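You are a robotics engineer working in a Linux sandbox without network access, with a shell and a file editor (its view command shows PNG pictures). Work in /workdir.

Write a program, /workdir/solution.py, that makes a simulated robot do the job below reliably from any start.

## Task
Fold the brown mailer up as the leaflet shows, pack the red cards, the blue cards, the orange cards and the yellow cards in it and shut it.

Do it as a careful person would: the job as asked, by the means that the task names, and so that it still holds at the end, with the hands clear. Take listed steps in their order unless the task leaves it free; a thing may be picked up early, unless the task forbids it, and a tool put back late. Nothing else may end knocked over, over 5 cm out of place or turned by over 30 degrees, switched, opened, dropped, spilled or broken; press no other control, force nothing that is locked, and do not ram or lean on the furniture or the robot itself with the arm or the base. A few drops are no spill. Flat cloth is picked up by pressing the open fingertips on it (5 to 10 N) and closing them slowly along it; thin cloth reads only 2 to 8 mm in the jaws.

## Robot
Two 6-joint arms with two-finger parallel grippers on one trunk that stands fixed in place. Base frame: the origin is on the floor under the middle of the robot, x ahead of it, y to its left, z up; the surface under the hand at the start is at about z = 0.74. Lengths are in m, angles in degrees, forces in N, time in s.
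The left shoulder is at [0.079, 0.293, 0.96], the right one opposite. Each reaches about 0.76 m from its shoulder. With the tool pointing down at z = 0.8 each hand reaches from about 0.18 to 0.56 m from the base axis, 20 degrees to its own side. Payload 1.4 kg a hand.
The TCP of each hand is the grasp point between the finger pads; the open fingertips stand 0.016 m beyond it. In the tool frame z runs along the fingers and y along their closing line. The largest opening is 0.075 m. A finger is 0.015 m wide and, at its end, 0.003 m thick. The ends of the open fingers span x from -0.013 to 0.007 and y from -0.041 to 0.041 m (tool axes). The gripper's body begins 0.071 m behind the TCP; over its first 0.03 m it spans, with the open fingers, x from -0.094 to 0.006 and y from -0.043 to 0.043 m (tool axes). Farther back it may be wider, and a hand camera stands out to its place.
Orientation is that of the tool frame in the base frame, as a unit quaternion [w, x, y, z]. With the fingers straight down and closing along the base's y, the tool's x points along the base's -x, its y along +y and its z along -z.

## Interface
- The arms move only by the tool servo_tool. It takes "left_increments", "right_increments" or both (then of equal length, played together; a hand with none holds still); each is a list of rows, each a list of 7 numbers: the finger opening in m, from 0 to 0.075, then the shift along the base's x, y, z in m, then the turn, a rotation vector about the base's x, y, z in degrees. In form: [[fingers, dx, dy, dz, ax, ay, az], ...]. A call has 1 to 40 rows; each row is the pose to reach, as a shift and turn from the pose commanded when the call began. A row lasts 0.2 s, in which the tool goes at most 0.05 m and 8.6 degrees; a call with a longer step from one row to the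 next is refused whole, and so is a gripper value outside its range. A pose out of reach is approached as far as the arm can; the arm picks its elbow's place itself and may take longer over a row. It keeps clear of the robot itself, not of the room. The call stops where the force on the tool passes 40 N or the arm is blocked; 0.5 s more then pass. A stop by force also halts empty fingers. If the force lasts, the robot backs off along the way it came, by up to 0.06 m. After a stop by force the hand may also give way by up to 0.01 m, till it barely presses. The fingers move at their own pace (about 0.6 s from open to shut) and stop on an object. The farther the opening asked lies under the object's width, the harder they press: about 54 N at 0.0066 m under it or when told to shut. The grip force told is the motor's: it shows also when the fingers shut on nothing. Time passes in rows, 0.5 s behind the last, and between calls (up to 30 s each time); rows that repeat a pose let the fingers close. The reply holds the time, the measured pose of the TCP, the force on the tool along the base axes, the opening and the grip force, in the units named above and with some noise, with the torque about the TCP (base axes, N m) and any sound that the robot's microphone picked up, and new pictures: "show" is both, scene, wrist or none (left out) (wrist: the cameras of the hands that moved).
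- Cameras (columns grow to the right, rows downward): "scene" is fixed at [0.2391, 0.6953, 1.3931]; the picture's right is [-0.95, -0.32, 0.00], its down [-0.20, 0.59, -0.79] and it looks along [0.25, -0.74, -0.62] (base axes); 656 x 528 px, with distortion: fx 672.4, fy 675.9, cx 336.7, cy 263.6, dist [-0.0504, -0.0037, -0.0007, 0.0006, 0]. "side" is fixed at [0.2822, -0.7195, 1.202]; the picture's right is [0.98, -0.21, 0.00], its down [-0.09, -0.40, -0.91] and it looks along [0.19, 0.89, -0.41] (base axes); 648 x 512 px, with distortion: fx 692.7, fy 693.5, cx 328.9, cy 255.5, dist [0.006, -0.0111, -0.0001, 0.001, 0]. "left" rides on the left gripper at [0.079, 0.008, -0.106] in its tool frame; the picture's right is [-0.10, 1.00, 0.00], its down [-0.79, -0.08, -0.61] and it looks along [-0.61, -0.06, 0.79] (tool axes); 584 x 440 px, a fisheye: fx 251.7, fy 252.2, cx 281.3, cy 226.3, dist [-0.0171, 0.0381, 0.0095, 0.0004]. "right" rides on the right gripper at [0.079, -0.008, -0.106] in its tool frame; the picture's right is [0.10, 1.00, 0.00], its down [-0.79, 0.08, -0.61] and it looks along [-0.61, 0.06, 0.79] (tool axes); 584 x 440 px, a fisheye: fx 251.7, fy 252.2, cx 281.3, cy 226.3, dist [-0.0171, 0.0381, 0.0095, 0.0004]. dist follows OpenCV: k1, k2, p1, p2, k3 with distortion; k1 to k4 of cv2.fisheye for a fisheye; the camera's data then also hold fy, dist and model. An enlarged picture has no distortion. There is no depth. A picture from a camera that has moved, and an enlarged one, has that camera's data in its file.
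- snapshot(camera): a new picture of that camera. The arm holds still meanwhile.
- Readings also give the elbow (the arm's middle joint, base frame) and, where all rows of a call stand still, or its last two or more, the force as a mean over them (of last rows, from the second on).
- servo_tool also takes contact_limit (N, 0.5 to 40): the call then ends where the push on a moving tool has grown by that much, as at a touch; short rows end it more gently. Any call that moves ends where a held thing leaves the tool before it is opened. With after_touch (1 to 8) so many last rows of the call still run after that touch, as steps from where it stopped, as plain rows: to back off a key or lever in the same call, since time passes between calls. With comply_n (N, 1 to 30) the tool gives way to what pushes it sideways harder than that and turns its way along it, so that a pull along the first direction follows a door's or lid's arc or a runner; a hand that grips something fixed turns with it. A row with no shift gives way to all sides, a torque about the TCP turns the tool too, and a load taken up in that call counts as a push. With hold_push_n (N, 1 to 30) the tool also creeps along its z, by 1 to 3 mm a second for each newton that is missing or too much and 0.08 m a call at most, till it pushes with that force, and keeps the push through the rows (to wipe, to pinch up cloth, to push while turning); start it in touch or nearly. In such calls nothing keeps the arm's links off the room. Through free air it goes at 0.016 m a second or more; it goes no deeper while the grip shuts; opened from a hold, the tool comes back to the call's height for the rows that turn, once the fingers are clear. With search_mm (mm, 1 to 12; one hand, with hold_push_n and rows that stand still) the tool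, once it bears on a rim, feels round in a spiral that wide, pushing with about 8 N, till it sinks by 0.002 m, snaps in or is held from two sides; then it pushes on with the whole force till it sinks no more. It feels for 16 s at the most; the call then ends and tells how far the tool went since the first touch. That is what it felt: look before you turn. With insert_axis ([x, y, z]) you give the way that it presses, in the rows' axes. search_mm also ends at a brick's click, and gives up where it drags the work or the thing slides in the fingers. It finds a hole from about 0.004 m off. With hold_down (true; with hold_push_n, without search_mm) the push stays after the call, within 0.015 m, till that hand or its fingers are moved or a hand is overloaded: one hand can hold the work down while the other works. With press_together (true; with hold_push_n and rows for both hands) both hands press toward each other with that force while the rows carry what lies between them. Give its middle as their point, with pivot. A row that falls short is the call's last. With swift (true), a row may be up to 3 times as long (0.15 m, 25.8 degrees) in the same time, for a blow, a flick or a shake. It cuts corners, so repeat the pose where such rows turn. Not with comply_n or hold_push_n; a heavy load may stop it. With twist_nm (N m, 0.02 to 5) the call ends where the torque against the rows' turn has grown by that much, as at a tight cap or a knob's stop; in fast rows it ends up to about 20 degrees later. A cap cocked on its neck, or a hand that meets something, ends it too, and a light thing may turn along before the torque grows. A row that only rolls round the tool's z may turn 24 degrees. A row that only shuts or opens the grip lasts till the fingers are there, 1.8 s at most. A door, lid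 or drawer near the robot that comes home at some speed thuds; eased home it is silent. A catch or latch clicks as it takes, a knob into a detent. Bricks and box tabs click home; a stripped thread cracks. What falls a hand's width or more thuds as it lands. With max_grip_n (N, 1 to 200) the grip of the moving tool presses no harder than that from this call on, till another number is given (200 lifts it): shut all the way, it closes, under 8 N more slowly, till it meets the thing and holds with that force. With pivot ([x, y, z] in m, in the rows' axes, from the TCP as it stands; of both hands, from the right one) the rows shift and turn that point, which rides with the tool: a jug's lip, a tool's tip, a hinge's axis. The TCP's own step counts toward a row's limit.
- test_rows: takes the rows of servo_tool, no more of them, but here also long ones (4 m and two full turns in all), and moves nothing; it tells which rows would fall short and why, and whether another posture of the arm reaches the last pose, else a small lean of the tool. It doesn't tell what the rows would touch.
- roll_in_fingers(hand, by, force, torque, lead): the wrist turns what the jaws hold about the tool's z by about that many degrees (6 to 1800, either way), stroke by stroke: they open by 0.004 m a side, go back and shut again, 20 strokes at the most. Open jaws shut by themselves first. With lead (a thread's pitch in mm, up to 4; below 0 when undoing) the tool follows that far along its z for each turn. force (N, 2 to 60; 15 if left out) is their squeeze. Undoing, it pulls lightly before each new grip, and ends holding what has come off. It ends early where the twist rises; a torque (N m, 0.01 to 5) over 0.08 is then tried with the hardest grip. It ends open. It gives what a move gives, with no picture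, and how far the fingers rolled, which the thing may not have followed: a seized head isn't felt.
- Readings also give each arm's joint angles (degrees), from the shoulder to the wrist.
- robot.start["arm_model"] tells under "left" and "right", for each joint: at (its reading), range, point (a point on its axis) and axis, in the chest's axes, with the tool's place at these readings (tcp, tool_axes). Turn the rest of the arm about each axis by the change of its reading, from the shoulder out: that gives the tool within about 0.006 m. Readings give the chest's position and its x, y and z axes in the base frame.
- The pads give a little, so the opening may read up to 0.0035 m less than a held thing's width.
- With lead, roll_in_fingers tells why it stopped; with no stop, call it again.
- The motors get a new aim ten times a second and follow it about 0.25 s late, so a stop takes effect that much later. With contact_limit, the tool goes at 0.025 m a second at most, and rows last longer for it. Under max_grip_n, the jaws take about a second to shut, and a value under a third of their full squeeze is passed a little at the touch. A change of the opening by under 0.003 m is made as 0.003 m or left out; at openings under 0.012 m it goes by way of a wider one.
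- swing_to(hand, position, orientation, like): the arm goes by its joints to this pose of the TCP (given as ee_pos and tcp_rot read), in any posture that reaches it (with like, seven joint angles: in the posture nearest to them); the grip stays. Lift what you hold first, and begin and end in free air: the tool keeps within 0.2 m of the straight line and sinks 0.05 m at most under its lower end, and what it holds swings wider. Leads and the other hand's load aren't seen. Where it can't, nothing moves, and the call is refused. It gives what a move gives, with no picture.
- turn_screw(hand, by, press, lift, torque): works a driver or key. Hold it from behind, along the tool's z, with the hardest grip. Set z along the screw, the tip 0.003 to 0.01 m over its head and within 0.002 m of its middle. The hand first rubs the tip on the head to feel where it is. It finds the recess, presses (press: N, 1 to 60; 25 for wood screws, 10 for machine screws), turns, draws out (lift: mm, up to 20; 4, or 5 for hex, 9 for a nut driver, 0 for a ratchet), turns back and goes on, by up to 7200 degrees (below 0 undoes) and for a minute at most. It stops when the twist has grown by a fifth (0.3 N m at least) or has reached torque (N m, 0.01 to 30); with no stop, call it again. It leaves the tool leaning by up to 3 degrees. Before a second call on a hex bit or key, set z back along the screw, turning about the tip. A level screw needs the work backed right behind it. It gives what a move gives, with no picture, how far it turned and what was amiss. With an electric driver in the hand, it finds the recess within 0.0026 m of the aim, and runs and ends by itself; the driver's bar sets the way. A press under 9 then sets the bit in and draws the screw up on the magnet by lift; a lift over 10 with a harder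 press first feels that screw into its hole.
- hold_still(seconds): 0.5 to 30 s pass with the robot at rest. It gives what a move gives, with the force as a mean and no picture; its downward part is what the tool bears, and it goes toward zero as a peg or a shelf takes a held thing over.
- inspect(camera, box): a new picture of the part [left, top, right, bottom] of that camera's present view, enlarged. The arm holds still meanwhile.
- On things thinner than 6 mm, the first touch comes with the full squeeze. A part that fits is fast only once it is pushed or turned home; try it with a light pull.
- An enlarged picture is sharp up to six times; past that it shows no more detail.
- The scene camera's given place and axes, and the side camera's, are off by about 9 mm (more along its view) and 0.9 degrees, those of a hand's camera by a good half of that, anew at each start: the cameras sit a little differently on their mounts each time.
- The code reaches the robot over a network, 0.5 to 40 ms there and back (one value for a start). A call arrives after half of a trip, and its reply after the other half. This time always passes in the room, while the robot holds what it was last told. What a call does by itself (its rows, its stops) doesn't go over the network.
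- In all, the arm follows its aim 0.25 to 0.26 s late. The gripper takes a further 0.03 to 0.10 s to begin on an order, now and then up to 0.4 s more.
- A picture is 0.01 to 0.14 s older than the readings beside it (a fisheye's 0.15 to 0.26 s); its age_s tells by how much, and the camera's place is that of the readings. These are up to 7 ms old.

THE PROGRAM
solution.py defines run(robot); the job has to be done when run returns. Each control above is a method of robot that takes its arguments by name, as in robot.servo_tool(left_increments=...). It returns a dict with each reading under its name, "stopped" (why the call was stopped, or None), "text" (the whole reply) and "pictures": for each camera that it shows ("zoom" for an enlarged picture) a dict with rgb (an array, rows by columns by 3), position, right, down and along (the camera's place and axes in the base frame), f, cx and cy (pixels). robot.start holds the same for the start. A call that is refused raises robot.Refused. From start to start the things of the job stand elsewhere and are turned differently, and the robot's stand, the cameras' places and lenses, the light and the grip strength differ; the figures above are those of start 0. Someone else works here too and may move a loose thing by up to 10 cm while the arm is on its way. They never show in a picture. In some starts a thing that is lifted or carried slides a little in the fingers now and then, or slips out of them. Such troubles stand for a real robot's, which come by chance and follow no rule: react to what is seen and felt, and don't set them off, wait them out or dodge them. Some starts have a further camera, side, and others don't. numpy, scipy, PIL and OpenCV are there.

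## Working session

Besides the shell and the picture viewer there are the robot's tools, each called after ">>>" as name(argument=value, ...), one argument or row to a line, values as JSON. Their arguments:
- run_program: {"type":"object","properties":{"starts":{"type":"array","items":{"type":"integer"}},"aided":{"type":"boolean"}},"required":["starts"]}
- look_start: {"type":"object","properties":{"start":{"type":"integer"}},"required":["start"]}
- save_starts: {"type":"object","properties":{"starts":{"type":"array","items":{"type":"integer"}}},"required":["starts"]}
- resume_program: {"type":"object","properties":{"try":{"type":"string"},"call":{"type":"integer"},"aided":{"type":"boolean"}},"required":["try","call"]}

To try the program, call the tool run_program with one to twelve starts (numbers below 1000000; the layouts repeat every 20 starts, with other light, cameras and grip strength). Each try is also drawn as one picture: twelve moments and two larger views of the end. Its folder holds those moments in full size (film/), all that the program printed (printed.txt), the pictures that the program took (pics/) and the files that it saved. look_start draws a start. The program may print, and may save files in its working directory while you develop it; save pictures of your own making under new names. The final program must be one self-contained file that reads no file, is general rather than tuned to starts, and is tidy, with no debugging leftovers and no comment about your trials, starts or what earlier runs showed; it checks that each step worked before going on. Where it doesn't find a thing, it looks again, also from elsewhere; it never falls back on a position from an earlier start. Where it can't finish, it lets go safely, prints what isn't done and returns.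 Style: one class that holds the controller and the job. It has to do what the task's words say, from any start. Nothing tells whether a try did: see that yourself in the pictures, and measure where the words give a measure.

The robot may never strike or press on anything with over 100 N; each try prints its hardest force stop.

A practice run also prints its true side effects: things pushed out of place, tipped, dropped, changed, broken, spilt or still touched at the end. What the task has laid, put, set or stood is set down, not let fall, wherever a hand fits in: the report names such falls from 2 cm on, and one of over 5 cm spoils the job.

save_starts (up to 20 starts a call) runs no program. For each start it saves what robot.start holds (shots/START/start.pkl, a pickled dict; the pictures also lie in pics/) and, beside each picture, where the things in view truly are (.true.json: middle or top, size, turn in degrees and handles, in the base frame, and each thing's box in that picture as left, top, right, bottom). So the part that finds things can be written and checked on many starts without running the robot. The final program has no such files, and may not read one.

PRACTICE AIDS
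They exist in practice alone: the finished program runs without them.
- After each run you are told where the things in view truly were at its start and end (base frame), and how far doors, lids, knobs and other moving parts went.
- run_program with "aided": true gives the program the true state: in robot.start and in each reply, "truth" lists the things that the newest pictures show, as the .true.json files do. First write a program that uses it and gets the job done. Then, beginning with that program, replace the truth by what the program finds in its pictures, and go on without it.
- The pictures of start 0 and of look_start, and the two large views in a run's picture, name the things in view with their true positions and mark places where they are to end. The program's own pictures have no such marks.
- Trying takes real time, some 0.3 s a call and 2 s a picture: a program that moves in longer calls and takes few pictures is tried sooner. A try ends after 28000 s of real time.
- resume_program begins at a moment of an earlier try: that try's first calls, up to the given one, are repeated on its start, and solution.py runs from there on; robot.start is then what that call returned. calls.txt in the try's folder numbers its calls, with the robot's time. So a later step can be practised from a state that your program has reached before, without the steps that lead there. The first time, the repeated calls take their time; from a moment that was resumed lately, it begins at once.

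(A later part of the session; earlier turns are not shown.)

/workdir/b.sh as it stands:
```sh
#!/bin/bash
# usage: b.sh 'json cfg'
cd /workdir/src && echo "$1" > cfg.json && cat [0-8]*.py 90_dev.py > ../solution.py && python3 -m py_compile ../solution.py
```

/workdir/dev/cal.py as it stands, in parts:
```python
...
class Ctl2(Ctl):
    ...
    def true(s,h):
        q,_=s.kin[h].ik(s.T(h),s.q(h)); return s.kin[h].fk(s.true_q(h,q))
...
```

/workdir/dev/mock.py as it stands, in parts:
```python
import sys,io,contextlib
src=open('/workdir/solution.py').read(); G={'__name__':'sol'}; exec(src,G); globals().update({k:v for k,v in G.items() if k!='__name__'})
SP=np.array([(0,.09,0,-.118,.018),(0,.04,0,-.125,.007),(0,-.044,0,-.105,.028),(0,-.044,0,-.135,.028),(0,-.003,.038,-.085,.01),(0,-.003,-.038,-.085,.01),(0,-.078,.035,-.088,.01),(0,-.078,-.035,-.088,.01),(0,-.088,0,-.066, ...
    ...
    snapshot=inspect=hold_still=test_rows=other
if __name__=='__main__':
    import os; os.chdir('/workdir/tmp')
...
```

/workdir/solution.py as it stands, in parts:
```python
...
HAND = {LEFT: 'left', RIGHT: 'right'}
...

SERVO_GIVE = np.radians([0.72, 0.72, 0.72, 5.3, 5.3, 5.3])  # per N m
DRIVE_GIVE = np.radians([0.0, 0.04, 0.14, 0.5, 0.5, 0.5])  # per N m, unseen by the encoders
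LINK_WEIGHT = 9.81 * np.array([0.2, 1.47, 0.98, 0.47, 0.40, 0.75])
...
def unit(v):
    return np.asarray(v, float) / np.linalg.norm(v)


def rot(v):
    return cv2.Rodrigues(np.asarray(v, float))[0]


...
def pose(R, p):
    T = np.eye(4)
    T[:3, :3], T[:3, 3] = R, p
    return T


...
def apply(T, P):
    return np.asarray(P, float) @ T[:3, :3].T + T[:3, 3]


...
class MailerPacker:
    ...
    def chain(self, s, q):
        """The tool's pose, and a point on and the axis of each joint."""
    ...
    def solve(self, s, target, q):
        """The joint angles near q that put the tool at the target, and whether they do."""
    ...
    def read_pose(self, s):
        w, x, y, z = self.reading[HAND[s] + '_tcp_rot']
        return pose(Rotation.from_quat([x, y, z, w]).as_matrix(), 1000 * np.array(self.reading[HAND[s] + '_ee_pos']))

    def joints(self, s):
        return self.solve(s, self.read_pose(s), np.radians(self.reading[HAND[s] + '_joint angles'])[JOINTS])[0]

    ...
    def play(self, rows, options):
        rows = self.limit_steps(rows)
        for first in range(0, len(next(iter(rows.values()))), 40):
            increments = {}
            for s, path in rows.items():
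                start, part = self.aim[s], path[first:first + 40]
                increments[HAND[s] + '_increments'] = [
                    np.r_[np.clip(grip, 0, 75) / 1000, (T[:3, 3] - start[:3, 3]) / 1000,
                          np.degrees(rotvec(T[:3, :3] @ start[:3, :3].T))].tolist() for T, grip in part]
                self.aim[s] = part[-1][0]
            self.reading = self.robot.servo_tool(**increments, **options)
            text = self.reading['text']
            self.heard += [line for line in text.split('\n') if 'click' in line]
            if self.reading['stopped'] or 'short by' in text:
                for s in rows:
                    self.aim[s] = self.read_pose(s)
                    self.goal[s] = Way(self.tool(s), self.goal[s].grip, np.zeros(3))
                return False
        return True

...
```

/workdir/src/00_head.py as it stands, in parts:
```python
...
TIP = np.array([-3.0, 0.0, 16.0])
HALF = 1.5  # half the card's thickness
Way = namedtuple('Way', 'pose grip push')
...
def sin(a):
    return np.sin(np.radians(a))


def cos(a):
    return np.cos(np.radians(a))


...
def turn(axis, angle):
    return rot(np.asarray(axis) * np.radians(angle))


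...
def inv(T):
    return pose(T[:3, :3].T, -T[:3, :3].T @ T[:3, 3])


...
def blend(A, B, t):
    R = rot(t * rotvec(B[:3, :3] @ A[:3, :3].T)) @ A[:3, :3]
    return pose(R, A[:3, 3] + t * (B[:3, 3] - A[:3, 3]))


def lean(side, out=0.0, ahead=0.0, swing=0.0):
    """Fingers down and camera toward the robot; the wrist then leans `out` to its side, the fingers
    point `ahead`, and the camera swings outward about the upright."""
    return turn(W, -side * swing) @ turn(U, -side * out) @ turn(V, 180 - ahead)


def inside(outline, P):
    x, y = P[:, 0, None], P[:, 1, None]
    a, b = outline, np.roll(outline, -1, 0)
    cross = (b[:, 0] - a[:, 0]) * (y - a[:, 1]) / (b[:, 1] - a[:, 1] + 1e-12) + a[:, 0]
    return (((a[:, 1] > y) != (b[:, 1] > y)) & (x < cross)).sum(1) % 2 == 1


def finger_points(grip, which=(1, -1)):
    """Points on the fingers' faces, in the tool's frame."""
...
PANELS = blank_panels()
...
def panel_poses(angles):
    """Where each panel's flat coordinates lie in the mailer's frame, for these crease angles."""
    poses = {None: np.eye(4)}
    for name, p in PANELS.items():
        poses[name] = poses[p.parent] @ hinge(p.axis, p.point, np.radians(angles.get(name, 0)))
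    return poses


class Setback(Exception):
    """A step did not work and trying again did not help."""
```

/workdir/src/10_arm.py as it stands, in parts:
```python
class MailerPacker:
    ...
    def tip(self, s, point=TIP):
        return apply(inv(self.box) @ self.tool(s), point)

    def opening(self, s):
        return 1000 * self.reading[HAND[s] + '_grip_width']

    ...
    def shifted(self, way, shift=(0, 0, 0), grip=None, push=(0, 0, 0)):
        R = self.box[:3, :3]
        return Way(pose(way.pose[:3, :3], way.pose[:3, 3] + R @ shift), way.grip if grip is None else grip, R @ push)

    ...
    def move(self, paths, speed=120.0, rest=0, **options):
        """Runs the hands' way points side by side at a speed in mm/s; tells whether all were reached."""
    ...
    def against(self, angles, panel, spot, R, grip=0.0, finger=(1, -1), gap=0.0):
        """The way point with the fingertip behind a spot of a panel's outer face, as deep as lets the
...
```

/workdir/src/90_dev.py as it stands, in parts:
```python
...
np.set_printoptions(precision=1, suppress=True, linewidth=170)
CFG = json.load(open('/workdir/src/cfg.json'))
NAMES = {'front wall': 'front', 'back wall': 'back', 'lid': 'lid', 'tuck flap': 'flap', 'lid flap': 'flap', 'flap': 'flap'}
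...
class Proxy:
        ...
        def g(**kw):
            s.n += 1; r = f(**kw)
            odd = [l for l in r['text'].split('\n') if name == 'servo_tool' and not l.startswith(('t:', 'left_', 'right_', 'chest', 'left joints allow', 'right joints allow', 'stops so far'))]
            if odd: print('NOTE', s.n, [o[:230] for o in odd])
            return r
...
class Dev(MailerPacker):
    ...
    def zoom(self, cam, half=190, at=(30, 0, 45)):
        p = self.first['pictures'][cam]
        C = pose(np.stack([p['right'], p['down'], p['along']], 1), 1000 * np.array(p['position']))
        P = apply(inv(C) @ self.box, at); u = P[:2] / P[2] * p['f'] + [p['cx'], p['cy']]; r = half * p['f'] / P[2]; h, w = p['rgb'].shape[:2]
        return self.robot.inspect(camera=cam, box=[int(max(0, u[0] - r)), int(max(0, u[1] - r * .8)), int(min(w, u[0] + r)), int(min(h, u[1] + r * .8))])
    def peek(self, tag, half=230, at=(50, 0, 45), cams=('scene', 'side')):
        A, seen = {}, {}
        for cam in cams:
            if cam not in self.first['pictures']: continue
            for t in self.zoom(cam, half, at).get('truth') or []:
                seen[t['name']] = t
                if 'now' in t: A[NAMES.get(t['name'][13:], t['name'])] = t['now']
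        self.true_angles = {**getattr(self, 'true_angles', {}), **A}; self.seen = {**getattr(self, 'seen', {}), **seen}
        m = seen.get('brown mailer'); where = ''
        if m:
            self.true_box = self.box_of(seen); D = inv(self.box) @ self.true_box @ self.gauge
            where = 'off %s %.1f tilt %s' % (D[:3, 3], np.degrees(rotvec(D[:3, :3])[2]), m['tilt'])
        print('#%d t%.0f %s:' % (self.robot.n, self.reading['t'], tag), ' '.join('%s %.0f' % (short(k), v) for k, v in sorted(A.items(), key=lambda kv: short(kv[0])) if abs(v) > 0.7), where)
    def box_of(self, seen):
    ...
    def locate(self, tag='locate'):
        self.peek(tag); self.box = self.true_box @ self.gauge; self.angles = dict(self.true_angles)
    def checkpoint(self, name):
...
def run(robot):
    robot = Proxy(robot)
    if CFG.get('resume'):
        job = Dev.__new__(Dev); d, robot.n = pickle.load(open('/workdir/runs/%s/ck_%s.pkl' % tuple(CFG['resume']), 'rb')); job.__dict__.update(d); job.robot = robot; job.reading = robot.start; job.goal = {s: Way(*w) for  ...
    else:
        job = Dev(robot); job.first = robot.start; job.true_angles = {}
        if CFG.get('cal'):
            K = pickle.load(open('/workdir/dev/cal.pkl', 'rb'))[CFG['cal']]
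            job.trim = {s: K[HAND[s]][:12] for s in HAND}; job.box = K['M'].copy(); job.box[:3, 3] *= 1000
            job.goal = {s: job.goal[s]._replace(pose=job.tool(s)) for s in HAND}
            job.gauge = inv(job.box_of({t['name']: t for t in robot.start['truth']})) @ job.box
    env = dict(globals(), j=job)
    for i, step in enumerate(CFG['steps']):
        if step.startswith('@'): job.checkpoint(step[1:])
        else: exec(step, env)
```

View /workdir/tmp/lay.png

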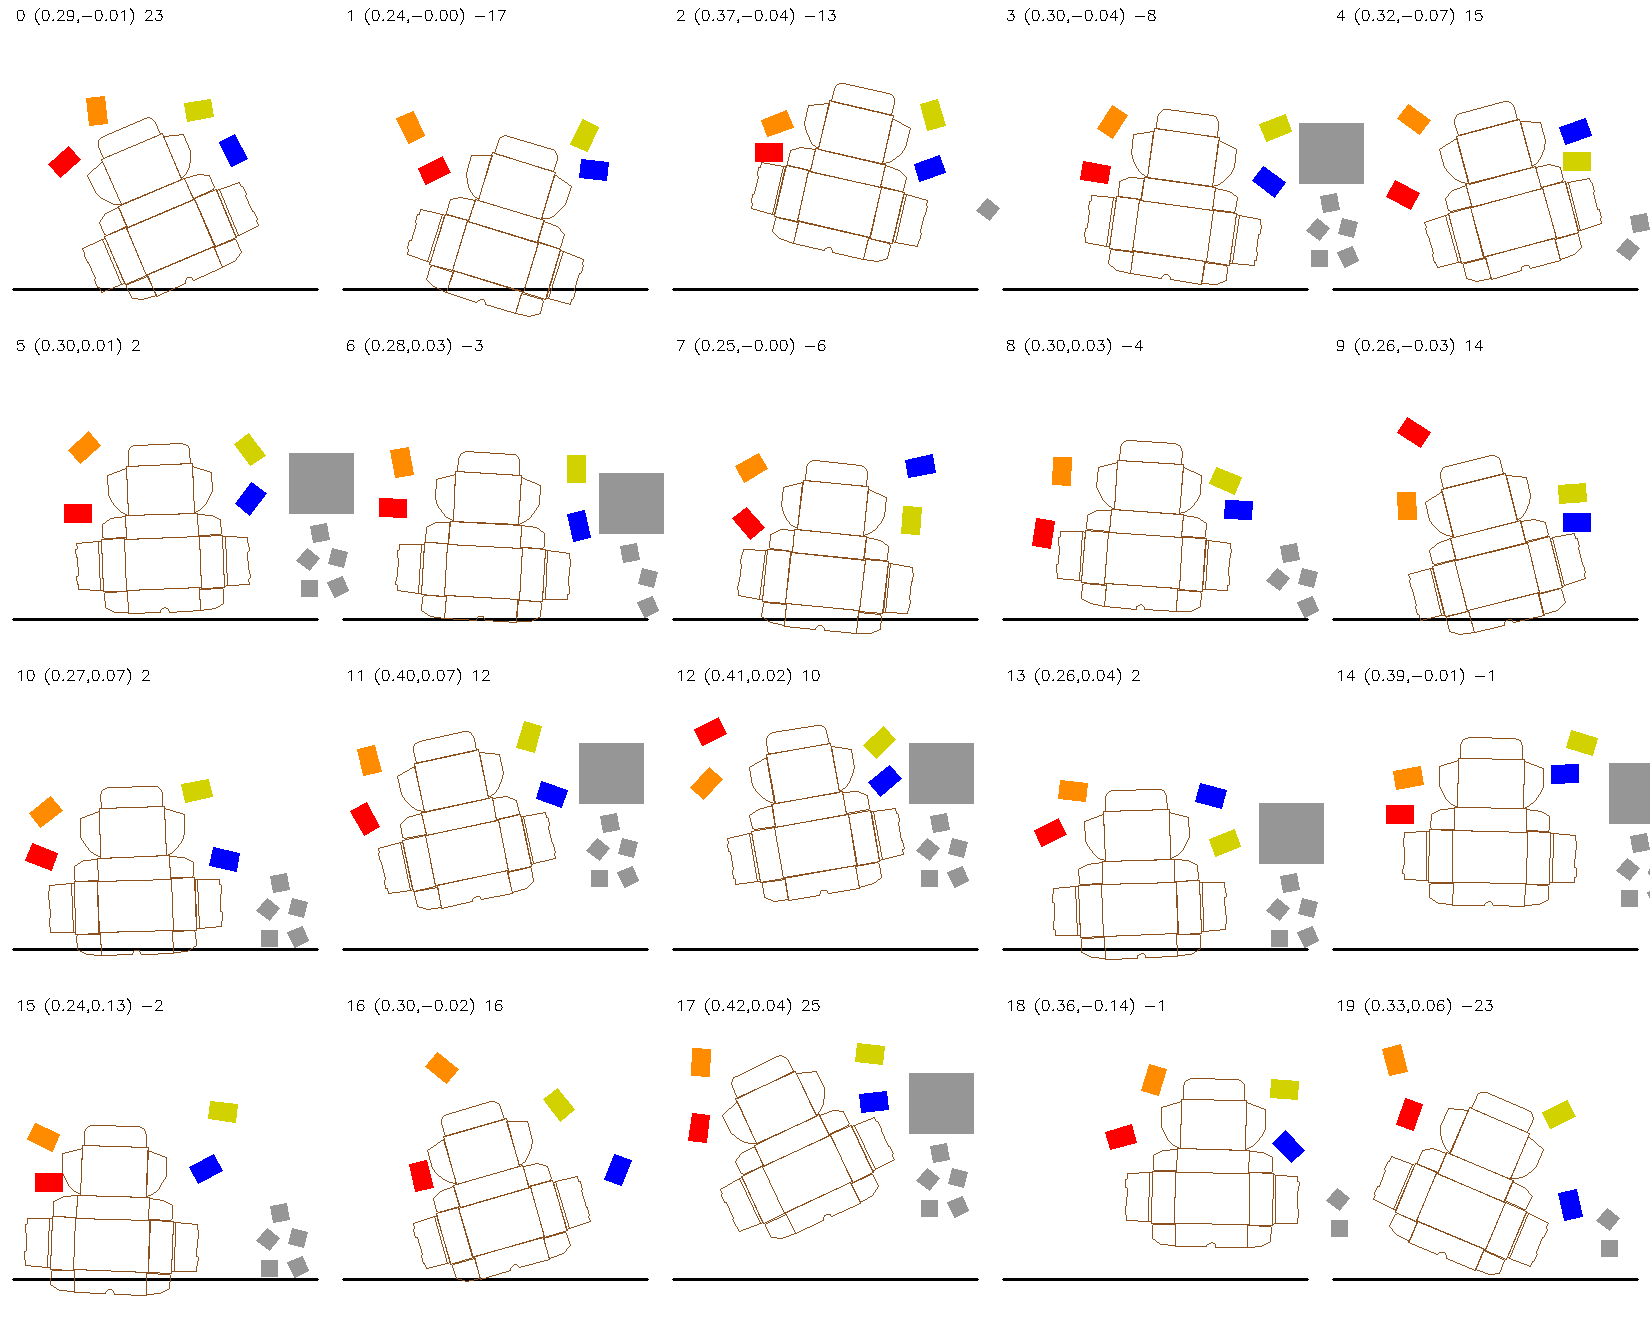

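```bash
cd /workdir; cat tmp/lay.py; python3 - <<'E'
import pickle,numpy as np
st=pickle.load(open('shots/14/start.pkl','rb'))
for h in ('left','right'): print(h, st['arm_model'][h]['range'], st['arm_model'][h]['at'])
print(st['text'][:1500])
E
```

```text
exec(open('/workdir/dev/base.py').read()); exec(open('/workdir/dev/model.py').read())
import json,glob
img=np.full((4*330,5*330,3),255,np.uint8)
for s in range(20):
    T={}
    for f in glob.glob('/workdir/shots/%d/pics/*.true.json'%s):
        d=json.load(open(f))
        for t in (d if isinstance(d,list) else d.get('things',d)):
            if 'size' in t and 'centre' in t: T[(t['name'],tuple(t['centre']))]=t
    o=np.array([s%5*330+165,s//5*330+320]); px=lambda P:np.int32(o+np.stack([-np.asarray(P)[...,1],-(np.asarray(P)[...,0]-0.08)],-1)*400)
    cv2.line(img,tuple(map(int,px([0.157,0.38]))),tuple(map(int,px([0.157,-0.38]))),(0,0,0),2)
    for (n,_),t in T.items():
        if n=='brown mailer':
            M=pose(rot([0,0,np.radians(t['yaw']+90)]),t['centre'])
            for p in PANELS.values(): cv2.polylines(img,[px(app(M,np.c_[p['poly'],np.zeros(len(p['poly']))]))],True,(30,80,140),1)
            cv2.putText(img,'%d (%.2f,%.2f) %d'%(s,t['centre'][0],t['centre'][1],t['yaw']+90),(int(o[0]-150),int(o[1]-300)),0,0.5,(0,0,0),1)
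        else:
            M=pose(rot([0,0,np.radians(t['yaw'])]),t['centre']); a,b=np.array(t['size'][:2])/2
            col={'red':(0,0,255),'blu':(255,0,0),'ora':(0,140,255),'yel':(0,210,210)}.get(n[:3],(150,150,150))
            cv2.fillPoly(img,[px(app(M,[[a,b,0],[a,-b,0],[-a,-b,0],[-a,b,0]]))],col)
cv2.imwrite('/workdir/tmp/lay.png',img)
left [[-148.0, 173.0], [-88.0, 118.0], [0.0, 0.0], [2.0, 175.0], [-88.0, 88.0], [2.0, 178.0], [-118.0, 118.0]] [-31.99, 4.58, 0.0, 92.57, 82.48, 90.55, -32.06]
right [[-148.0, 173.0], [-88.0, 118.0], [0.0, 0.0], [2.0, 175.0], [-88.0, 88.0], [2.0, 178.0], [-118.0, 118.0]] [-36.66, 24.29, 0.0, 81.51, 73.74, 90.55, -36.64]
t: 0.0
left_ee_pos: [0.2638, 0.4566, 1.0119]
left_tcp_rot: [0.0, 0.001, 1.0, 0.006]
left_wrist_force: [-0.7, 0.5, 0.0]
left_ft_torque: [0.0, -0.01, 0.03]
left_grip_width: 0.075
left_finger_force: 0.2
left_joint angles: [-32.0, 4.6, 0.0, 92.6, 82.5, 90.6, -32.1]
left_elbow: [0.0951, 0.3221, 1.2231]
right_ee_pos: [0.3219, -0.5297, 0.9513]
right_tcp_rot: [0.0, 0.0, 1.0, -0.006]
right_wrist_force: [-0.7, 0.1, 0.2]
right_ft_torque: [0.01, -0.01, 0.03]
right_grip_width: 0.075
right_finger_force: 0.0
right_joint angles: [-36.7, 24.3, 0.0, 81.5, 73.7, 90.6, -36.6]
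right_elbow: [0.163, -0.3771, 1.201]
chest position: [-0.0001, 0.0001, 0.96]
chest axes: [[1.0, 0.0, 0.0], [0.0, 1.0, 0.0], [0.0, 0.0, 1.0]]
```

```bash
cd /workdir; cat > dev/mock2.py <<'E'
"""usage: mock2.py start[,start..] [-v] ; dry-runs solution.py (dev build) without physics"""
import sys,io,contextlib,os,pickle,json
G={'__name__':'sol'}; exec(compile(open('/workdir/solution.py').read(),'solution.py','exec'),G); globals().update({k:v for k,v in G.items() if k!='__name__'})
G['SERVO_GIVE'][:]=0; G['DRIVE_GIVE'][:]=0; G['MOCK']=True
SP=np.array([(0,.09,0,-.118,.018),(0,.04,0,-.125,.007),(0,-.044,0,-.105,.028),(0,-.044,0,-.135,.028),(0,-.003,.038,-.085,.01),(0,-.003,-.038,-.085,.01),(0,-.078,.035,-.088,.01),(0,-.078,-.035,-.088,.01),(0,-.088,0,-.066,.01),(0,-.002,.02,-.06,.009),(0,-.002,-.02,-.06,.009),(0,-.003,0,.008,.007),(0,-.01,0,-.02,.013),(0,-.03,0,-.05,.02),(0,-.085,0,-.11,.013),
 (1,0,0,-.03,.028),(2,.04,0,-.07,.028),(2,.07,0,-.07,.03),(2,.04,0,-.03,.028),(2,0,0,0,.036),(3,0,0,-.06,.03),(3,0,0,-.12,.03),(3,0,0,-.18,.03)])*[1,1000,1000,1000,1000]
def frame(z,x):
    z=unit(z); x=np.asarray(x,float); x=unit(x-z*(x@z)); return np.stack([x,np.cross(z,x),z],1)
def spheres(k,s,q,g=0):
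    T,P,Ax=k.chain(s,q)
    if s<0: Ax=Ax*np.array([1,1,1,1,-1,-1])[:,None]
    F=[T,pose(frame(-Ax[5],-Ax[4]),P[5]),pose(frame(np.cross(Ax[4],Ax[3]),Ax[4]),P[3]),pose(frame(P[3]-P[2],Ax[3]),P[3])]
    return np.array([apply(F[int(p[0])],p[1:4]+np.array([0,(np.sign(p[2]) if i in (9,10) else 0)*g/2,0])) for i,p in enumerate(SP)])
def d_body(c):
    dx=c[:,0]-157; dz=np.maximum(790-c[:,2],c[:,2]-852); d=np.hypot(np.maximum(dx,0),np.maximum(dz,0))+np.minimum(np.maximum(dx,dz),0)-SP[:,4]; return d.min(),int(d.argmin())
def d_arms(a,b):
    d=np.linalg.norm(a[:,None]-b,axis=-1)-SP[:,4,None]-SP[:,4]; return d.min(),tuple(map(int,np.unravel_index(d.argmin(),d.shape)))
def d_table(c):
    d=c[:,2]-SP[:,4]-740; d[11:13]=1000; return d.min(),int(d.argmin())
class Mock:
    class Refused(Exception): pass
    def __init__(m,start,tag=''):
        m.start=start; m.k=MailerPacker(m); m.q={s:m.k.joints(s) for s in HAND}; m.T={s:m.k.read_pose(s) for s in HAND}; m.g={s:start[HAND[s]+'_grip_width'] for s in HAND}; m.t=0; m.n=0; m.tag=tag; m.bad=[]
    def reply(m):
        r=dict(stopped=None,text='t: 0',t=round(m.t,1),pictures=dict(m.start['pictures'],zoom=m.start['pictures']['scene']),truth=[])
        for s,h in HAND.items():
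            T=m.T[s]; q=Rotation.from_matrix(T[:3,:3]).as_quat(); r[h+'_ee_pos']=(T[:3,3]/1000).tolist(); r[h+'_tcp_rot']=[q[3],*q[:3]]; r[h+'_wrist_force']=[0,0,0]; r[h+'_grip_width']=m.g[s]; r[h+'_finger_force']=0
            r[h+'_joint angles']=list(np.insert(np.degrees(m.q[s]),2,0))
        return r
    def servo_tool(m,**kw):
        m.n+=1; R={s:kw[h+'_increments'] for s,h in HAND.items() if h+'_increments' in kw}; T0=dict(m.T); worst={}
        def note(k,v,x):
            if k not in worst or v<worst[k][0]: worst[k]=(round(float(v)),x)
        N=len(next(iter(R.values())))
        for i in range(N):
            m.t+=0.2
            for s,rows in R.items():
                r=rows[i]; m.g[s]=r[0]; m.T[s]=pose(rot(np.radians(r[4:]))@T0[s][:3,:3],T0[s][:3,3]+1000*np.array(r[1:4])); m.q[s],ok=m.k.solve(s,m.T[s],m.q[s]); lim=m.k.arm[s]['range']; mg=np.degrees(np.minimum(m.q[s]-lim[:,0],lim[:,1]-m.q[s]))
                if not ok or mg.min()<5: note('ik '+HAND[s],mg.min() if ok else -99,('%d/%d'%(i,N),'j%d'%(mg.argmin()+1)))
            c={s:spheres(m.k,s,m.q[s],1000*m.g[s]) for s in HAND}
            for s in R:
                for n,f in (('body',d_body),('table',d_table)):
                    d,j=f(c[s])
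                    if d<5: note(n+' '+HAND[s],d,('%d/%d'%(i,N),j))
            d,j=d_arms(c[1],c[-1])
            if d<5: note('arms',d,('%d/%d'%(i,N),j))
        m.t+=0.5
        if worst:
            f=sys._getframe(); where=[]
            while f:
                if f.f_code.co_filename=='solution.py' and f.f_code.co_name not in('g','play','move','run'): where.append('%s:%d'%(f.f_code.co_name,f.f_lineno))
                f=f.f_back
            m.bad.append(worst); print('!!',m.tag,'call',m.n,where[::-1],worst,file=sys.stderr)
        return m.reply()
    def other(m,**kw): m.n+=1; return m.reply()
    snapshot=inspect=hold_still=test_rows=other
def load(n):
    import glob
    st=pickle.load(open('/workdir/shots/%d/start.pkl'%n,'rb')); T={}
    for f in glob.glob('/workdir/shots/%d/pics/*.true.json'%n):
        d=json.load(open(f))
        for t in (d if isinstance(d,list) else d.get('things',d)): T[t['name']]=t
    st['truth']=list(T.values()); return st
if __name__=='__main__':
    os.chdir('/workdir/tmp'); G['CFG'].pop('resume',None); G['CFG'].pop('cal',None); G['CFG']['steps']=G['CFG'].get('before',[])+G['CFG']['steps']
    for n in (range(20) if sys.argv[1]=='all' else map(int,sys.argv[1].split(','))):
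        m=Mock(load(n),n)
        with contextlib.redirect_stdout(io.StringIO()) as o: G['run'](m)
        if '-v' in sys.argv: print(o.getvalue())
    print('dry run done: %d calls %.0f s'%(m.n,m.t))
E
python3 - <<'E'
p='/workdir/src/90_dev.py'; s=open(p).read()
s=s.replace("CFG = json.load","MOCK = False\nCFG = json.load")
s=s.replace("        A, seen = {}, {}\n","        if MOCK: return\n        A, seen = {}, {}\n")
s=s.replace("        self.peek(tag); self.box","        if MOCK: return\n        self.peek(tag); self.box")
s=s.replace("    env = dict(globals()","        else:\n            job.box = job.box_of({t['name']: t for t in robot.start['truth']}); job.gauge = np.eye(4)\n    env = dict(globals()")
open(p,'w').write(s)
E
./b.sh '{"cal":14,"steps":["exec(open(\"/workdir/src/x1.txt\").read())"]}'; time python3 dev/mock2.py 14
```

```text
dry run done: 52 calls 75 s!! 14 call 1 ['hold_down:311'] {'ik left': (4, ('5/29', 'j4'))}
!! 14 call 21 [] {'ik left': (4, ('6/10', 'j4'))}
!! 14 call 28 [] {'ik left': (0, ('2/3', 'j4'))}
!! 14 call 30 [] {'ik left': (-9, ('2/3', 'j4'))}
!! 14 call 32 [] {'ik left': (-25, ('2/3', 'j4'))}
!! 14 call 34 [] {'ik left': (-25, ('0/11', 'j4'))}

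real	0m1.509s
user	0m1.156s
sys	0m0.213s
```

```bash
cd /workdir; cat > tmp/env.py <<'E'
import sys; sys.argv=['x']; exec(open('/workdir/dev/mock2.py').read().split("if __name__")[0])
m=Mock(load(0)); k=m.k
def marg(s,p,R,g=0):
    T=pose(R,np.array(p)-R@TIP); q=m.q[s]; A=m.T[s]
    for t in np.linspace(0.2,1,5): q,ok=k.solve(s,blend(A,T,t),q)
    lim=k.arm[s]['range']; mg=np.degrees(np.minimum(q-lim[:,0],lim[:,1]-q))
    c=spheres(k,s,q,g)
    return ok and mg.min()>4 and d_body(c)[0]>4 and d_table(c)[0]>2
if __name__=='__main__':
  for z in (742,800,860):
    for y in (0,100,200):
        for x in (240,300,370,450,520,600):
            out=[]
            for o in (-30,-15,0,20,45,60):
                A=[a for a in range(-70,91,5) if marg(1,(x,y,z),lean(1,o,a))]
                out.append('%3d:%-8s'%(o,'%d..%d'%(A[0],A[-1]) if A else '-'))
            print(x,y,z,*out)
E
python3 tmp/env.py
```

```text
240 0 742 -30:-10..-10 -15:-30..-5    0:-35..0    20:-35..-5   45:-30..-15  60:-15..-15
300 0 742 -30:5..45    -15:-20..10    0:-30..10   20:-35..10   45:-30..45   60:-15..10 
370 0 742 -30:15..45   -15:-5..45     0:-15..45   20:-30..45   45:-30..45   60:-15..30 
450 0 742 -30:25..45   -15:10..45     0:0..45     20:-10..45   45:-20..45   60:-15..30 
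520 0 742 -30:35..45   -15:25..45     0:15..45    20:5..45     45:-5..45    60:-5..30  
600 0 742 -30:-        -15:40..45     0:35..45    20:20..45    45:15..45    60:10..30  
240 100 742 -30:-35..-10 -15:-35..-5    0:-35..0    20:-35..-5   45:-30..-15  60:-15..-15
300 100 742 -30:-20..45  -15:-35..10    0:-35..10   20:-35..10   45:-30..10   60:-15..10 
370 100 742 -30:-5..45   -15:-20..45    0:-25..45   20:-30..45   45:-30..40   60:-15..30 
450 100 742 -30:5..45    -15:-5..45     0:-10..45   20:-20..45   45:-20..45   60:-15..30 
520 100 742 -30:20..45   -15:10..45     0:5..45     20:-5..45    45:-5..45    60:-5..30  
600 100 742 -30:35..45   -15:25..45     0:20..45    20:15..45    45:10..45    60:10..30  
240 200 742 -30:-35..-10 -15:-35..-5    0:-35..0    20:-35..-5   45:-30..-15  60:-15..-15
300 200 742 -30:-35..45  -15:-35..10    0:-35..10   20:-35..10   45:-30..10   60:-15..10 
370 200 742 -30:-20..45  -15:-30..45    0:-30..45   20:-35..45   45:-30..45   60:-15..30 
450 200 742 -30:-5..45   -15:-15..45    0:-15..45   20:-20..45   45:-15..45   60:-10..30 
520 200 742 -30:5..45    -15:0..45      0:-5..45    20:-5..45    45:-5..45    60:0..30   
600 200 742 -30:20..45   -15:20..45     0:15..45    20:10..45    45:10..45    60:15..30  
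240 0 800 -30:5..20    -15:-25..25    0:-40..25   20:-45..25   45:-50..15   60:-45..-10
300 0 800 -30:10..20   -15:-10..25    0:-25..25   20:-35..25   45:-40..15   60:-40..10 
370 0 800 -30:20..70   -15:0..65      0:-15..65   20:-25..70   45:-30..65   60:-30..45 
450 0 800 -30:30..70   -15:15..65     0:0..65     20:-10..70   45:-20..75   60:-20..60 
520 0 800 -30:40..70   -15:30..65     0:15..65    20:5..70     45:-5..75    60:-5..75  
600 0 800 -30:50..70   -15:45..65     0:35..65    20:25..70    45:15..75    60:10..80  
240 100 800 -30:-25..20  -15:-40..25    0:-45..25   20:-50..25   45:-50..15   60:-45..-10
300 100 800 -30:-10..20  -15:-25..25    0:-35..25   20:-40..25   45:-40..15   60:-35..10 
370 100 800 -30:0..70    -15:-15..65    0:-25..65   20:-30..70   45:-30..50   60:-25..40 
450 100 800 -30:10..70   -15:0..65      0:-10..65   20:-15..70   45:-20..60   60:-15..50 
520 100 800 -30:20..70   -15:15..65     0:5..65     20:0..70     45:-5..70    60:-5..60  
600 100 800 -30:35..70   -15:30..65     0:25..65    20:15..70    45:10..75    60:10..80  
240 200 800 -30:-40..20  -15:-45..25    0:-50..25   20:-50..25   45:-50..15   60:-40..-10
300 200 800 -30:-25..20  -15:-35..25    0:-40..25   20:-40..25   45:-35..15   60:-30..10 
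370 200 800 -30:-15..70  -15:-25..65    0:-25..65   20:-30..55   45:-25..50   60:-20..45 
450 200 800 -30:-5..70   -15:-10..65    0:-15..65   20:-15..65   45:-15..60   60:-10..50 
520 200 800 -30:10..70   -15:5..65      0:0..65     20:-5..70    45:-5..65    60:0..60   
600 200 800 -30:25..70   -15:20..65     0:15..65    20:15..70    45:15..75    60:15..75  
240 0 860 -30:20..45   -15:-10..50    0:-30..50   20:-40..45   45:-45..45   60:-45..30 
300 0 860 -30:20..45   -15:0..50      0:-20..50   20:-30..45   45:-40..45   60:-35..45 
370 0 860 -30:25..85   -15:10..85     0:-5..85    20:-20..85   45:-30..80   60:-30..65 
450 0 860 -30:30..90   -15:20..85     0:5..85     20:-5..85    45:-15..80   60:-20..75 
520 0 860 -30:40..90   -15:30..90     0:20..90    20:10..90    45:0..90     60:-5..85  
600 0 860 -30:50..90   -15:45..90     0:40..90    20:25..90    45:15..90    60:10..90  
240 100 860 -30:-5..45   -15:-25..50    0:-35..50   20:-45..45   45:-45..25   60:-40..15 
300 100 860 -30:0..45    -15:-15..50    0:-25..50   20:-35..45   45:-35..40   60:-30..30 
370 100 860 -30:5..80    -15:-5..80     0:-15..80   20:-25..75   45:-25..65   60:-25..50 
450 100 860 -30:15..80   -15:5..80      0:-5..80    20:-10..80   45:-15..70   60:-15..60 
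520 100 860 -30:25..85   -15:15..85     0:10..85    20:0..85     45:-5..80    60:-5..75  
600 100 860 -30:35..90   -15:30..90     0:25..90    20:20..90    45:15..90    60:10..90  
240 200 860 -30:-25..45  -15:-35..50    0:-40..50   20:-45..40   45:-40..30   60:-30..30 
300 200 860 -30:-15..45  -15:-25..50    0:-30..50   20:-35..45   45:-30..40   60:-20..35 
370 200 860 -30:-5..75   -15:-15..70    0:-20..65   20:-20..60   45:-20..50   60:-15..50 
450 200 860 -30:5..75    -15:-5..75     0:-10..75   20:-10..75   45:-10..70   60:-5..60  
520 200 860 -30:10..80   -15:5..80      0:5..80     20:0..80     45:0..75     60:0..70   
600 200 860 -30:25..85   -15:25..85     0:20..85    20:15..85    45:15..85    60:15..80  
```

```bash
cd /workdir; cat > src/30_fold.py <<'E'
    # ---- Holding ----

    def route(self, s, way, height):
        """Way points that rise to a height over the table, cross over and come down to the way point."""
        here = self.goal[s]
        up = [self.shifted(w, max(0, height - apply(inv(self.box) @ w.pose, TIP)[2]) * W) for w in (here, way)]
        return up + [way]

    def hold_down(self, s, spot, R, force=20.0, height=75):
        way = self.way([*spot, HALF], R)
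        self.move({s: self.route(s, self.shifted(way, 9 * W), height)})
        self.move({s: [way, self.shifted(way, push=-force * W)]}, speed=60)

    def lift_off(self, s, shift=70 * W, grip=None):
        here = self.shifted(self.goal[s], grip=grip)
        self.move({s: [here, here, self.shifted(here, shift)]}, speed=80)

    def park(self, *hands, height=85):
        self.move({s: self.route(s, self.way((-10, s * 235, 110), lean(s, 20, 15)), height) for s in hands})

    # ---- Creasing ----

    def lift_edge(self, s, edge, inward, R, length, angle, roll):
        """Raises a flat panel by friction: a corner of a finger pad rests on the table, pushes the edge
        toward the crease and rises along its arc. Tells whether the edge stayed on the pad."""
        pad = TIP - V * 20 * np.sign(inward @ R[:, 1]) + 6 * U
        axis = np.cross(W, inward)

        def at(out, up, push=(0, 0, 0), a=0):
            return self.way(edge - out * inward + up * W, turn(axis, roll * a) @ R, 40, pad, push)

        self.move({s: self.route(s, at(8, 10), 0 if self.goal[s].grip == 40 else 75)})
        self.move({s: [at(8, -HALF), at(8, -HALF, -4 * W)]}, speed=30, rest=2)
        floor = self.tip(s, pad)[2]
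        self.move({s: [at(0, floor, -2.5 * W), at(0, floor, 6 * inward - 1.5 * W)]}, speed=35, rest=2)
        first = self.tip(s, pad)
        arc = [(length * (cos(a) - 1) - 2, floor + length * sin(a), 6 * (cos(a / 2) * inward - sin(a / 2) * W) + 1.5 * W, a)
               for a in np.linspace(0, angle, 7)[1:]]
        self.move({s: [at(*step) for step in arc]}, speed=25, rest=1)
        gone = self.tip(s, pad) - first
        radius = np.hypot(length - gone @ inward, gone[2])
        self.note('edge', floor, (edge - first) @ inward, 'radius', radius - length, 'angle', np.degrees(np.arctan2(gone[2], length - gone @ inward)))
        out, up, _, a = arc[-1]
        self.move({s: [at(out, up, a=a), at(12, 0.8 * up), at(12, 5)]}, speed=70)
        return radius > length - 4 and gone @ inward < length * (1.3 - cos(angle))

    def pad_arc(self, crease, inward, R, length, angles, bite=13):
        """Way points of a finger pad that folds a panel: first by its edge, then by its face."""
        pad = TIP - V * 20 * np.sign(inward @ R[:, 1])
        slope = np.degrees(np.arcsin(inward @ R[:, 2]))
        ways = []
        for a in angles:
            along, normal = sin(a) * W - cos(a) * inward, -sin(a) * inward - cos(a) * W
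            reach = bite * (sin(slope) * inward - cos(slope) * W if a < 90 - slope else -along)
            ways.append(self.way(crease + length * along + HALF * normal + reach, R, 40, pad))
        return ways

    def crease(self, s, edge, inward, length, ahead, swing=0, angle=55, roll=0.6):
        """Lifts a flat panel, folds it right over and presses it, so that it stands as upright as card will."""
        tilt = -1 if swing else 1
        if not any(self.lift_edge(s, edge, inward, lean(s, 10 * tilt, ahead, swing - 3 * tilt), length, angle, roll) for _ in range(4)):
            raise Setback('a panel could not be lifted off the table')
        self.peek('lifted')
        R, line = lean(s, 20 * tilt, ahead, swing), edge + length * inward
        arc = self.pad_arc(line, inward, R, length, np.linspace(18, 174, 14))
        self.move({s: arc + [self.shifted(arc[-1], push=-5 * W)]}, speed=50, rest=2)
        self.peek('pressed')
        back = self.pad_arc(line, inward, R, length, np.linspace(174, 60, 7))
        self.move({s: back + [self.shifted(back[-1], 48 * W - 8 * inward, grip=39)]}, speed=80)

    def crease_wing(self, s):
        self.hold_down(-s, (200, -s * 45), lean(-s, 25, 30))
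        self.crease(s, np.array([200, s * 130, 0]), -s * V, 48, ahead=33, angle=45, roll=0.4)
        self.angles['wing', s] = 77
        self.lift_off(-s)
        self.peek('wing')

    def crease_inner_wall(self, s):
        self.hold_down(-s, (-15, -s * 40), lean(-s, 20, 20))
        self.crease(s, np.array([0, s * 213.2, 0]), -s * V, 60, ahead=25, angle=60)
        self.angles['top', s] = 77
        self.lift_off(-s)
        self.peek('inner')

    def swing_lid(self, s):
        """Draws the lid up by a wing, so that a finger can get under it."""
        self.hold_down(-s, (-10, -s * 70), lean(-s, 35, 0))

        def at(a, grip, up=24):
            T = panel_poses({'back': a, ('wing', s): 86})['wing', s]
            return self.way(apply(T, (200, s * (82 + up), 0)), lean(s, 0, 25 + a / 4), grip, np.zeros(3))

        self.move({s: self.route(s, at(0, 36, 34), 90)})
        self.move({s: at(0, 0, 34)}, speed=60, rest=4, max_grip_n=10)
        self.note('wing grip', self.opening(s))
        self.move({s: [at(a, 0, 34) for a in np.linspace(0, 92, 12)]}, speed=70, rest=2)
        self.peek('swung')
        self.move({s: [at(a, 0, 34) for a in np.linspace(92, 45, 6)]}, speed=90)
        self.move({s: at(45, 36, 34)}, speed=60, rest=2, max_grip_n=200)
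        self.move({s: at(45, 36, 85)})
        self.angles['back'] = 38
        self.lift_off(-s)
        self.peek('lid')

    def slide(self, target):
        """Pushes the blank over the table with both fingertips on its base."""
        spots = {s: self.way((-15, s * 70, HALF), lean(s, 30, -5)) for s in HAND}
        self.move({s: self.route(s, self.shifted(spots[s], 9 * W), 75) for s in HAND})
        self.move({s: [spots[s], self.shifted(spots[s], push=-5 * W)] for s in HAND}, speed=40, rest=1)
        shift = target @ inv(self.box)
        ends = {s: shift @ spots[s].pose for s in HAND}
        drag = {s: 2 * unit(ends[s][:3, 3] - spots[s].pose[:3, 3] + 1e-6) - 5 * W for s in HAND}
        self.move({s: Way(ends[s], 0, drag[s]) for s in HAND}, speed=50, rest=1)
        self.box = target
        self.move({s: [Way(ends[s], 0, 0 * W), self.shifted(Way(ends[s], 0, 0 * W), 75 * W)] for s in HAND}, speed=80)

    def crease_back_wall(self, s):
        self.hold_down(-s, (-35, -s * 118), lean(-s, 40, 0))
        R = lean(s, 45, 0)
        at = lambda a, gap=0: self.against({'back': a}, 'lid', (140, s * 66), R, gap=gap)
        start = at(self.angles['back'] - 8, 4)
        self.move({s: self.route(s, self.shifted(start, 45 * s * V + 12 * W), 0)})
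        arc = [at(a) for a in np.linspace(self.angles['back'], 172, 14)]
        self.move({s: [start] + arc + [self.shifted(arc[-1], push=-8 * W)]}, speed=50, rest=3)
        self.peek('pressed')
        back = [at(a) for a in np.linspace(172, 55, 8)]
        self.move({s: back + [self.shifted(back[-1], 60 * s * V + 45 * W)]}, speed=80)
        self.angles.update(back=76, lid=-8)
        self.lift_off(-s, 70 * W - 30 * s * V)
        self.peek('back wall')

    def crease_front_wall(self, s):
        self.hold_down(-s, (15, -s * 75), lean(-s, 15, 35))
        self.crease(s, np.array([-121.7, s * 55, 0]), U, 57.7, ahead=25, swing=90, angle=50, roll=0.5)
        self.angles['front'] = 77
        self.lift_off(-s)
        self.peek('front wall')

E
python3 - <<'E'
p='/workdir/dev/mock2.py'; s=open(p).read()
s=s.replace("class Mock:","""def hand_points(g):
    F=finger_points(g); F=F[::3]
    B=np.array([(x,y,z) for x in np.linspace(-94,6,8) for y in np.linspace(-41,41,7) for z in (-64,-78,-92,-101) if abs(y)>40 or x in(-94,6) or z==-64])
    S=[c[1:4]+c[4]*np.array(d) for c in SP[[0,1,2,3]] for d in np.vstack([np.eye(3),-np.eye(3)])]
    return np.vstack([F,B,S,[(x,0,-122) for x in range(0,100,10)]])
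def d_panels(job,T,g):
    P=apply(inv(job.box)@T,hand_points(g)); best=(99,None)
    for n,X in panel_poses(job.angles).items():
        if n is None or abs(X[2,2]-1)<1e-3 and abs(X[2,3])<1: continue
        Q=apply(inv(X),P); ok=inside(PANELS[n].outline,Q)
        if ok.any() and np.abs(Q[ok,2]).min()<best[0]: best=(np.abs(Q[ok,2]).min(),n)
    return best
class Mock:""")
s=s.replace("        N=len(next","""        f=sys._getframe()
        while f and f.f_code.co_name!='move': f=f.f_back
        job,speed=(f.f_locals['self'],f.f_locals['speed']) if f else (None,0)
        N=len(next""")
s=s.replace("            d,j=d_arms(c[1]","""            for s in R:
                if speed>=100:
                    d,j=d_panels(job,m.T[s],1000*m.g[s])
                    if d<4: note('card '+HAND[s],d,('%d/%d'%(i,N),j))
            d,j=d_arms(c[1]""")
open(p,'w').write(s)
E
./b.sh '{"cal":14,"steps":["j.crease_wing(RIGHT)","j.crease_wing(LEFT)","@wings","j.swing_lid(LEFT)","j.locate()","@lid","j.slide(pose(np.eye(3),[370,10,j.box[2,3]]))","j.locate()","j.crease_back_wall(LEFT)","j.locate()","@back","j.crease_inner_wall(RIGHT)","j.crease_inner_wall(LEFT)","j.locate()","@inner","j.crease_front_wall(LEFT)","j.locate()","@front"]}'; time python3 dev/mock2.py 14
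```

```text
dry run done: 69 calls 185 s!! 14 call 36 ['crease_back_wall:422'] {'card left': (0, ('6/10', ('back ear', 1)))}
!! 14 call 40 ['crease_inner_wall:379', 'hold_down:311'] {'card left': (0, ('4/12', ('wing', 1)))}

real	0m2.231s
user	0m2.215s
sys	0m0.102s
```

```bash
cd /workdir; python3 - <<'E'
p='/workdir/src/30_fold.py'; s=open(p).read()
s=s.replace('''    def route(self, s, way, height):
        """Way points that rise to a height over the table, cross over and come down to the way point."""
        here = self.goal[s]
        up = [self.shifted(w, max(0, height - apply(inv(self.box) @ w.pose, TIP)[2]) * W) for w in (here, way)]
        return up + [way]
''','''    def place(self, way):
        return apply(inv(self.box) @ way.pose, TIP)

    def route(self, s, way, height, wide=None):
        """Way points that rise to a height, go round the mailer that wide, and come down to the way point."""
        ways = [self.shifted(w, max(0, height - self.place(w)[2]) * W) for w in (self.goal[s], way)]
        if wide:
            ways[1:1] = [self.shifted(w, max(0, wide - s * self.place(w)[1]) * s * V) for w in ways]
        return ways + [way]
''')
s=s.replace("self.route(s, self.shifted(start, 45 * s * V + 12 * W), 0)}","self.route(s, self.shifted(start, 45 * s * V + 12 * W), 45, 175)}")
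s=s.replace("        self.angles.update(back=76, lid=-8)\n","        self.angles.update(back=76, lid=-8)\n        self.park(s)\n")
s=s.replace("lean(s, 20, 15)), height) for s in hands","lean(s, 20, 15)), height, 200) for s in hands")
open(p,'w').write(s)
E
./b.sh "$(cat src/cfg.json)"; python3 dev/mock2.py 14
```

```text
dry run done: 70 calls 190 s
```

>>> run_program(
  starts=[14],
  aided=true,
)

```text
start 14: the program crashed; ended at 229 s after 127 calls; force stops 0; side effects: none; picture: runs/025_start14/film.png
truly, at the start (base frame, m): brown mailer middle [0.387, -0.012, 0.741], turned -91.0 degrees; red cards middle [0.493, 0.213, 0.749], turned 0.0 degrees; brown mailer inside top [0.391, -0.012, 0.743], turned -91.0 degrees; blue cards middle [0.595, -0.2, 0.749], turned 2.0 degrees; orange cards middle [0.585, 0.191, 0.749], turned 10.0 degrees; yellow cards middle [0.673, -0.243, 0.749], turned -17.0 degrees; pink ticket roll middle [0.288, -0.433, 0.755], turned -65.0 degrees; pink ticket roll middle [0.36, -0.432, 0.755], turned -15.0 degrees; pink ticket roll middle [0.422, -0.388, 0.755], turned 10.0 degrees; pink ticket roll middle [0.284, -0.36, 0.755], turned -90.0 degrees; pink ticket roll middle [0.356, -0.358, 0.755], turned -40.0 degrees; peg stand middle [0.547, -0.39, 0.767], turned -90.0 degrees; brown mailer right inner wall middle [0.384, -0.198, 0.741], turned to 0.0 degrees (shut 90.0, open 0.0); brown mailer left inner wall middle [0.391, 0.175, 0.741], turned to 0.0 degrees (shut 90.0, open 0.0); brown mailer right wall top middle [0.385, -0.167, 0.741], turned to 0.0 degrees (shut 90.0, open 0.0); brown mailer left wall top middle [0.39, 0.143, 0.741], turned to 0.0 degrees (shut 90.0, open 0.0)
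truly, at the end (base frame, m): brown mailer middle [0.355, -0.012, 0.742], turned -87.0 degrees; red cards middle [0.493, 0.213, 0.749], turned 0.0 degrees; brown mailer inside top [0.359, -0.012, 0.743], turned -87.0 degrees; blue cards middle [0.595, -0.2, 0.749], turned 2.0 degrees; orange cards middle [0.585, 0.191, 0.749], turned 10.0 degrees; yellow cards middle [0.673, -0.243, 0.749], turned -17.0 degrees; brown mailer right front ear middle [0.269, -0.134, 0.742], turned to 1.0 degrees (shut 90.0, open 0.0); brown mailer right inner wall middle [0.363, -0.162, 0.777], turned to 9.9 degrees (shut 90.0, open 0.0); brown mailer right outer wall middle [0.361, -0.134, 0.741], turned to 0.0 degrees (shut 90.0, open 0.0); brown mailer left front ear middle [0.258, 0.102, 0.742], turned to 0.1 degrees (shut 90.0, open 0.0); brown mailer right wall top middle [0.363, -0.163, 0.745], turned to 82.9 degrees (shut 90.0, open 0.0); brown mailer front wall middle [0.263, -0.016, 0.742], turned to 0.0 degrees (shut 90.0, open 0.0); brown mailer right back ear middle [0.436, -0.127, 0.767], turned to -1.0 degrees (shut 90.0, open 0.0); brown mailer left outer wall middle [0.35, 0.111, 0.742], turned to -0.0 degrees (shut 90.0, open 0.0); brown mailer left wall top middle [0.348, 0.143, 0.742], turned to 0.1 degrees (shut 90.0, open 0.0); brown mailer left inner wall middle [0.347, 0.175, 0.742], turned to 0.1 degrees (shut 90.0, open 0.0)
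truly, parts that move: brown mailer right inner wall turns from 90 (shut) to 0 (open) degrees: 0 at the start, -0.6 to 25.6 on the way, 9.9 at the end; brown mailer left inner wall turns from 90 (shut) to 0 (open) degrees: 0 at the start, 0 to 0.2 on the way, 0.1 at the end; brown mailer right wall top turns from 90 (shut) to 0 (open) degrees: 0 at the start, 0 to 154.4 on the way, 82.9 at the end; brown mailer left wall top turns from 90 (shut) to 0 (open) degrees: 0 at the start, -0.2 to 0.2 on the way, 0.1 at the end; brown mailer lid turns from 90 (shut) to 0 (open) degrees: -0 at the start, -0.3 to 7.3 on the way, 1.3 at the end; brown mailer left lid wing turns from 90 (shut) to 0 (open) degrees: 0 at the start, 0 to 172 on the way, 89.7 at the end; brown mailer tuck flap turns from 90 (shut) to 0 (open) degrees: -0 at the start, -0 to 0.1 on the way, 0.1 at the end; brown mailer back wall turns from 90 (shut) to 0 (open) degrees: -0 at the start, -0 to 141.7 on the way, 68.3 at the end
adius -9.6 angle 53.9
NOTE 112 ["left hand out of reach, approached as far as the arm can: row 11 (row 11: the arm would meet the robot's body; short by 0.012 m and 0.0 degrees)"]
NOTE 113 ["left hand out of reach, approached as far as the arm can: row 2 (row 2: the arm would meet the robot's body; short by 0.02 m and 0.0 degrees)"]
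NOTE 114 ["left hand out of reach, approached as far as the arm can: row 1 (row 1: the arm would meet the robot's body; short by 0.006 m and 0.0 degrees)"]
edge 27.9 -28.9 radius -10.4 angle 54.2
NOTE 117 ["left hand out of reach, approached as far as the arm can: row 8 (row 8: the arm would meet the robot's body; short by 0.009 m and 0.0 degrees)"]
NOTE 118 ["left hand out of reach, approached as far as the arm can: row 3 (row 3: the arm would meet the robot's body; short by 0.007 m and 0.0 degrees)"]
NOTE 119 ["left hand out of reach, approached as far as the arm can: row 2 (row 2: the arm would meet the robot's body; short by 0.004 m and 0.0 degrees)"]
edge 7.1 -30.7 radius -10.4 angle 55.6
NOTE 122 ["left hand out of reach, approached as far as the arm can: row 8 (row 8: the arm would meet the robot's body; short by 0.01 m and 0.0 degrees)"]
NOTE 123 ["left hand out of reach, approached as far as the arm can: row 2 (row 2: the arm would meet the robot's body; short by 0.014 m and 0.0 degrees)"]
NOTE 124 ["left hand out of reach, approached as far as the arm can: row 1 (row 1: the arm would meet the robot's body; short by 0.006 m and 0.0 degrees)"]
edge 25.9 -31.1 radius -9.0 angle 53.5
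NOTE 127 ["left hand out of reach, approached as far as the arm can: row 8 (row 8: the arm would meet the robot's body; short by 0.005 m and 0.0 degrees)"]
Traceback (most recent call last):
  File "solution.py", line 518, in run
    else: exec(step, env)
          ~~~~^^^^^^^^^^^
  File "<string>", line 1, in <module>
  File "solution.py", line 439, in crease_front_wall
    self.crease(s, np.array([-121.7, s * 55, 0]), U, 57.7, ahead=25, swing=90, angle=50, roll=0.5)
    ~~~~~~~~~~~^^^^^^^^^^^^^^^^^^^^^^^^^^^^^^^^^^^^^^^^^^^^^^^^^^^^^^^^^^^^^^^^^^^^^^^^^^^^^^^^^^^
  File "solution.py", line 366, in crease
    raise Setback('a panel could not be lifted off the table')
<run_path>.Setback: a panel could not be lifted off the table
```

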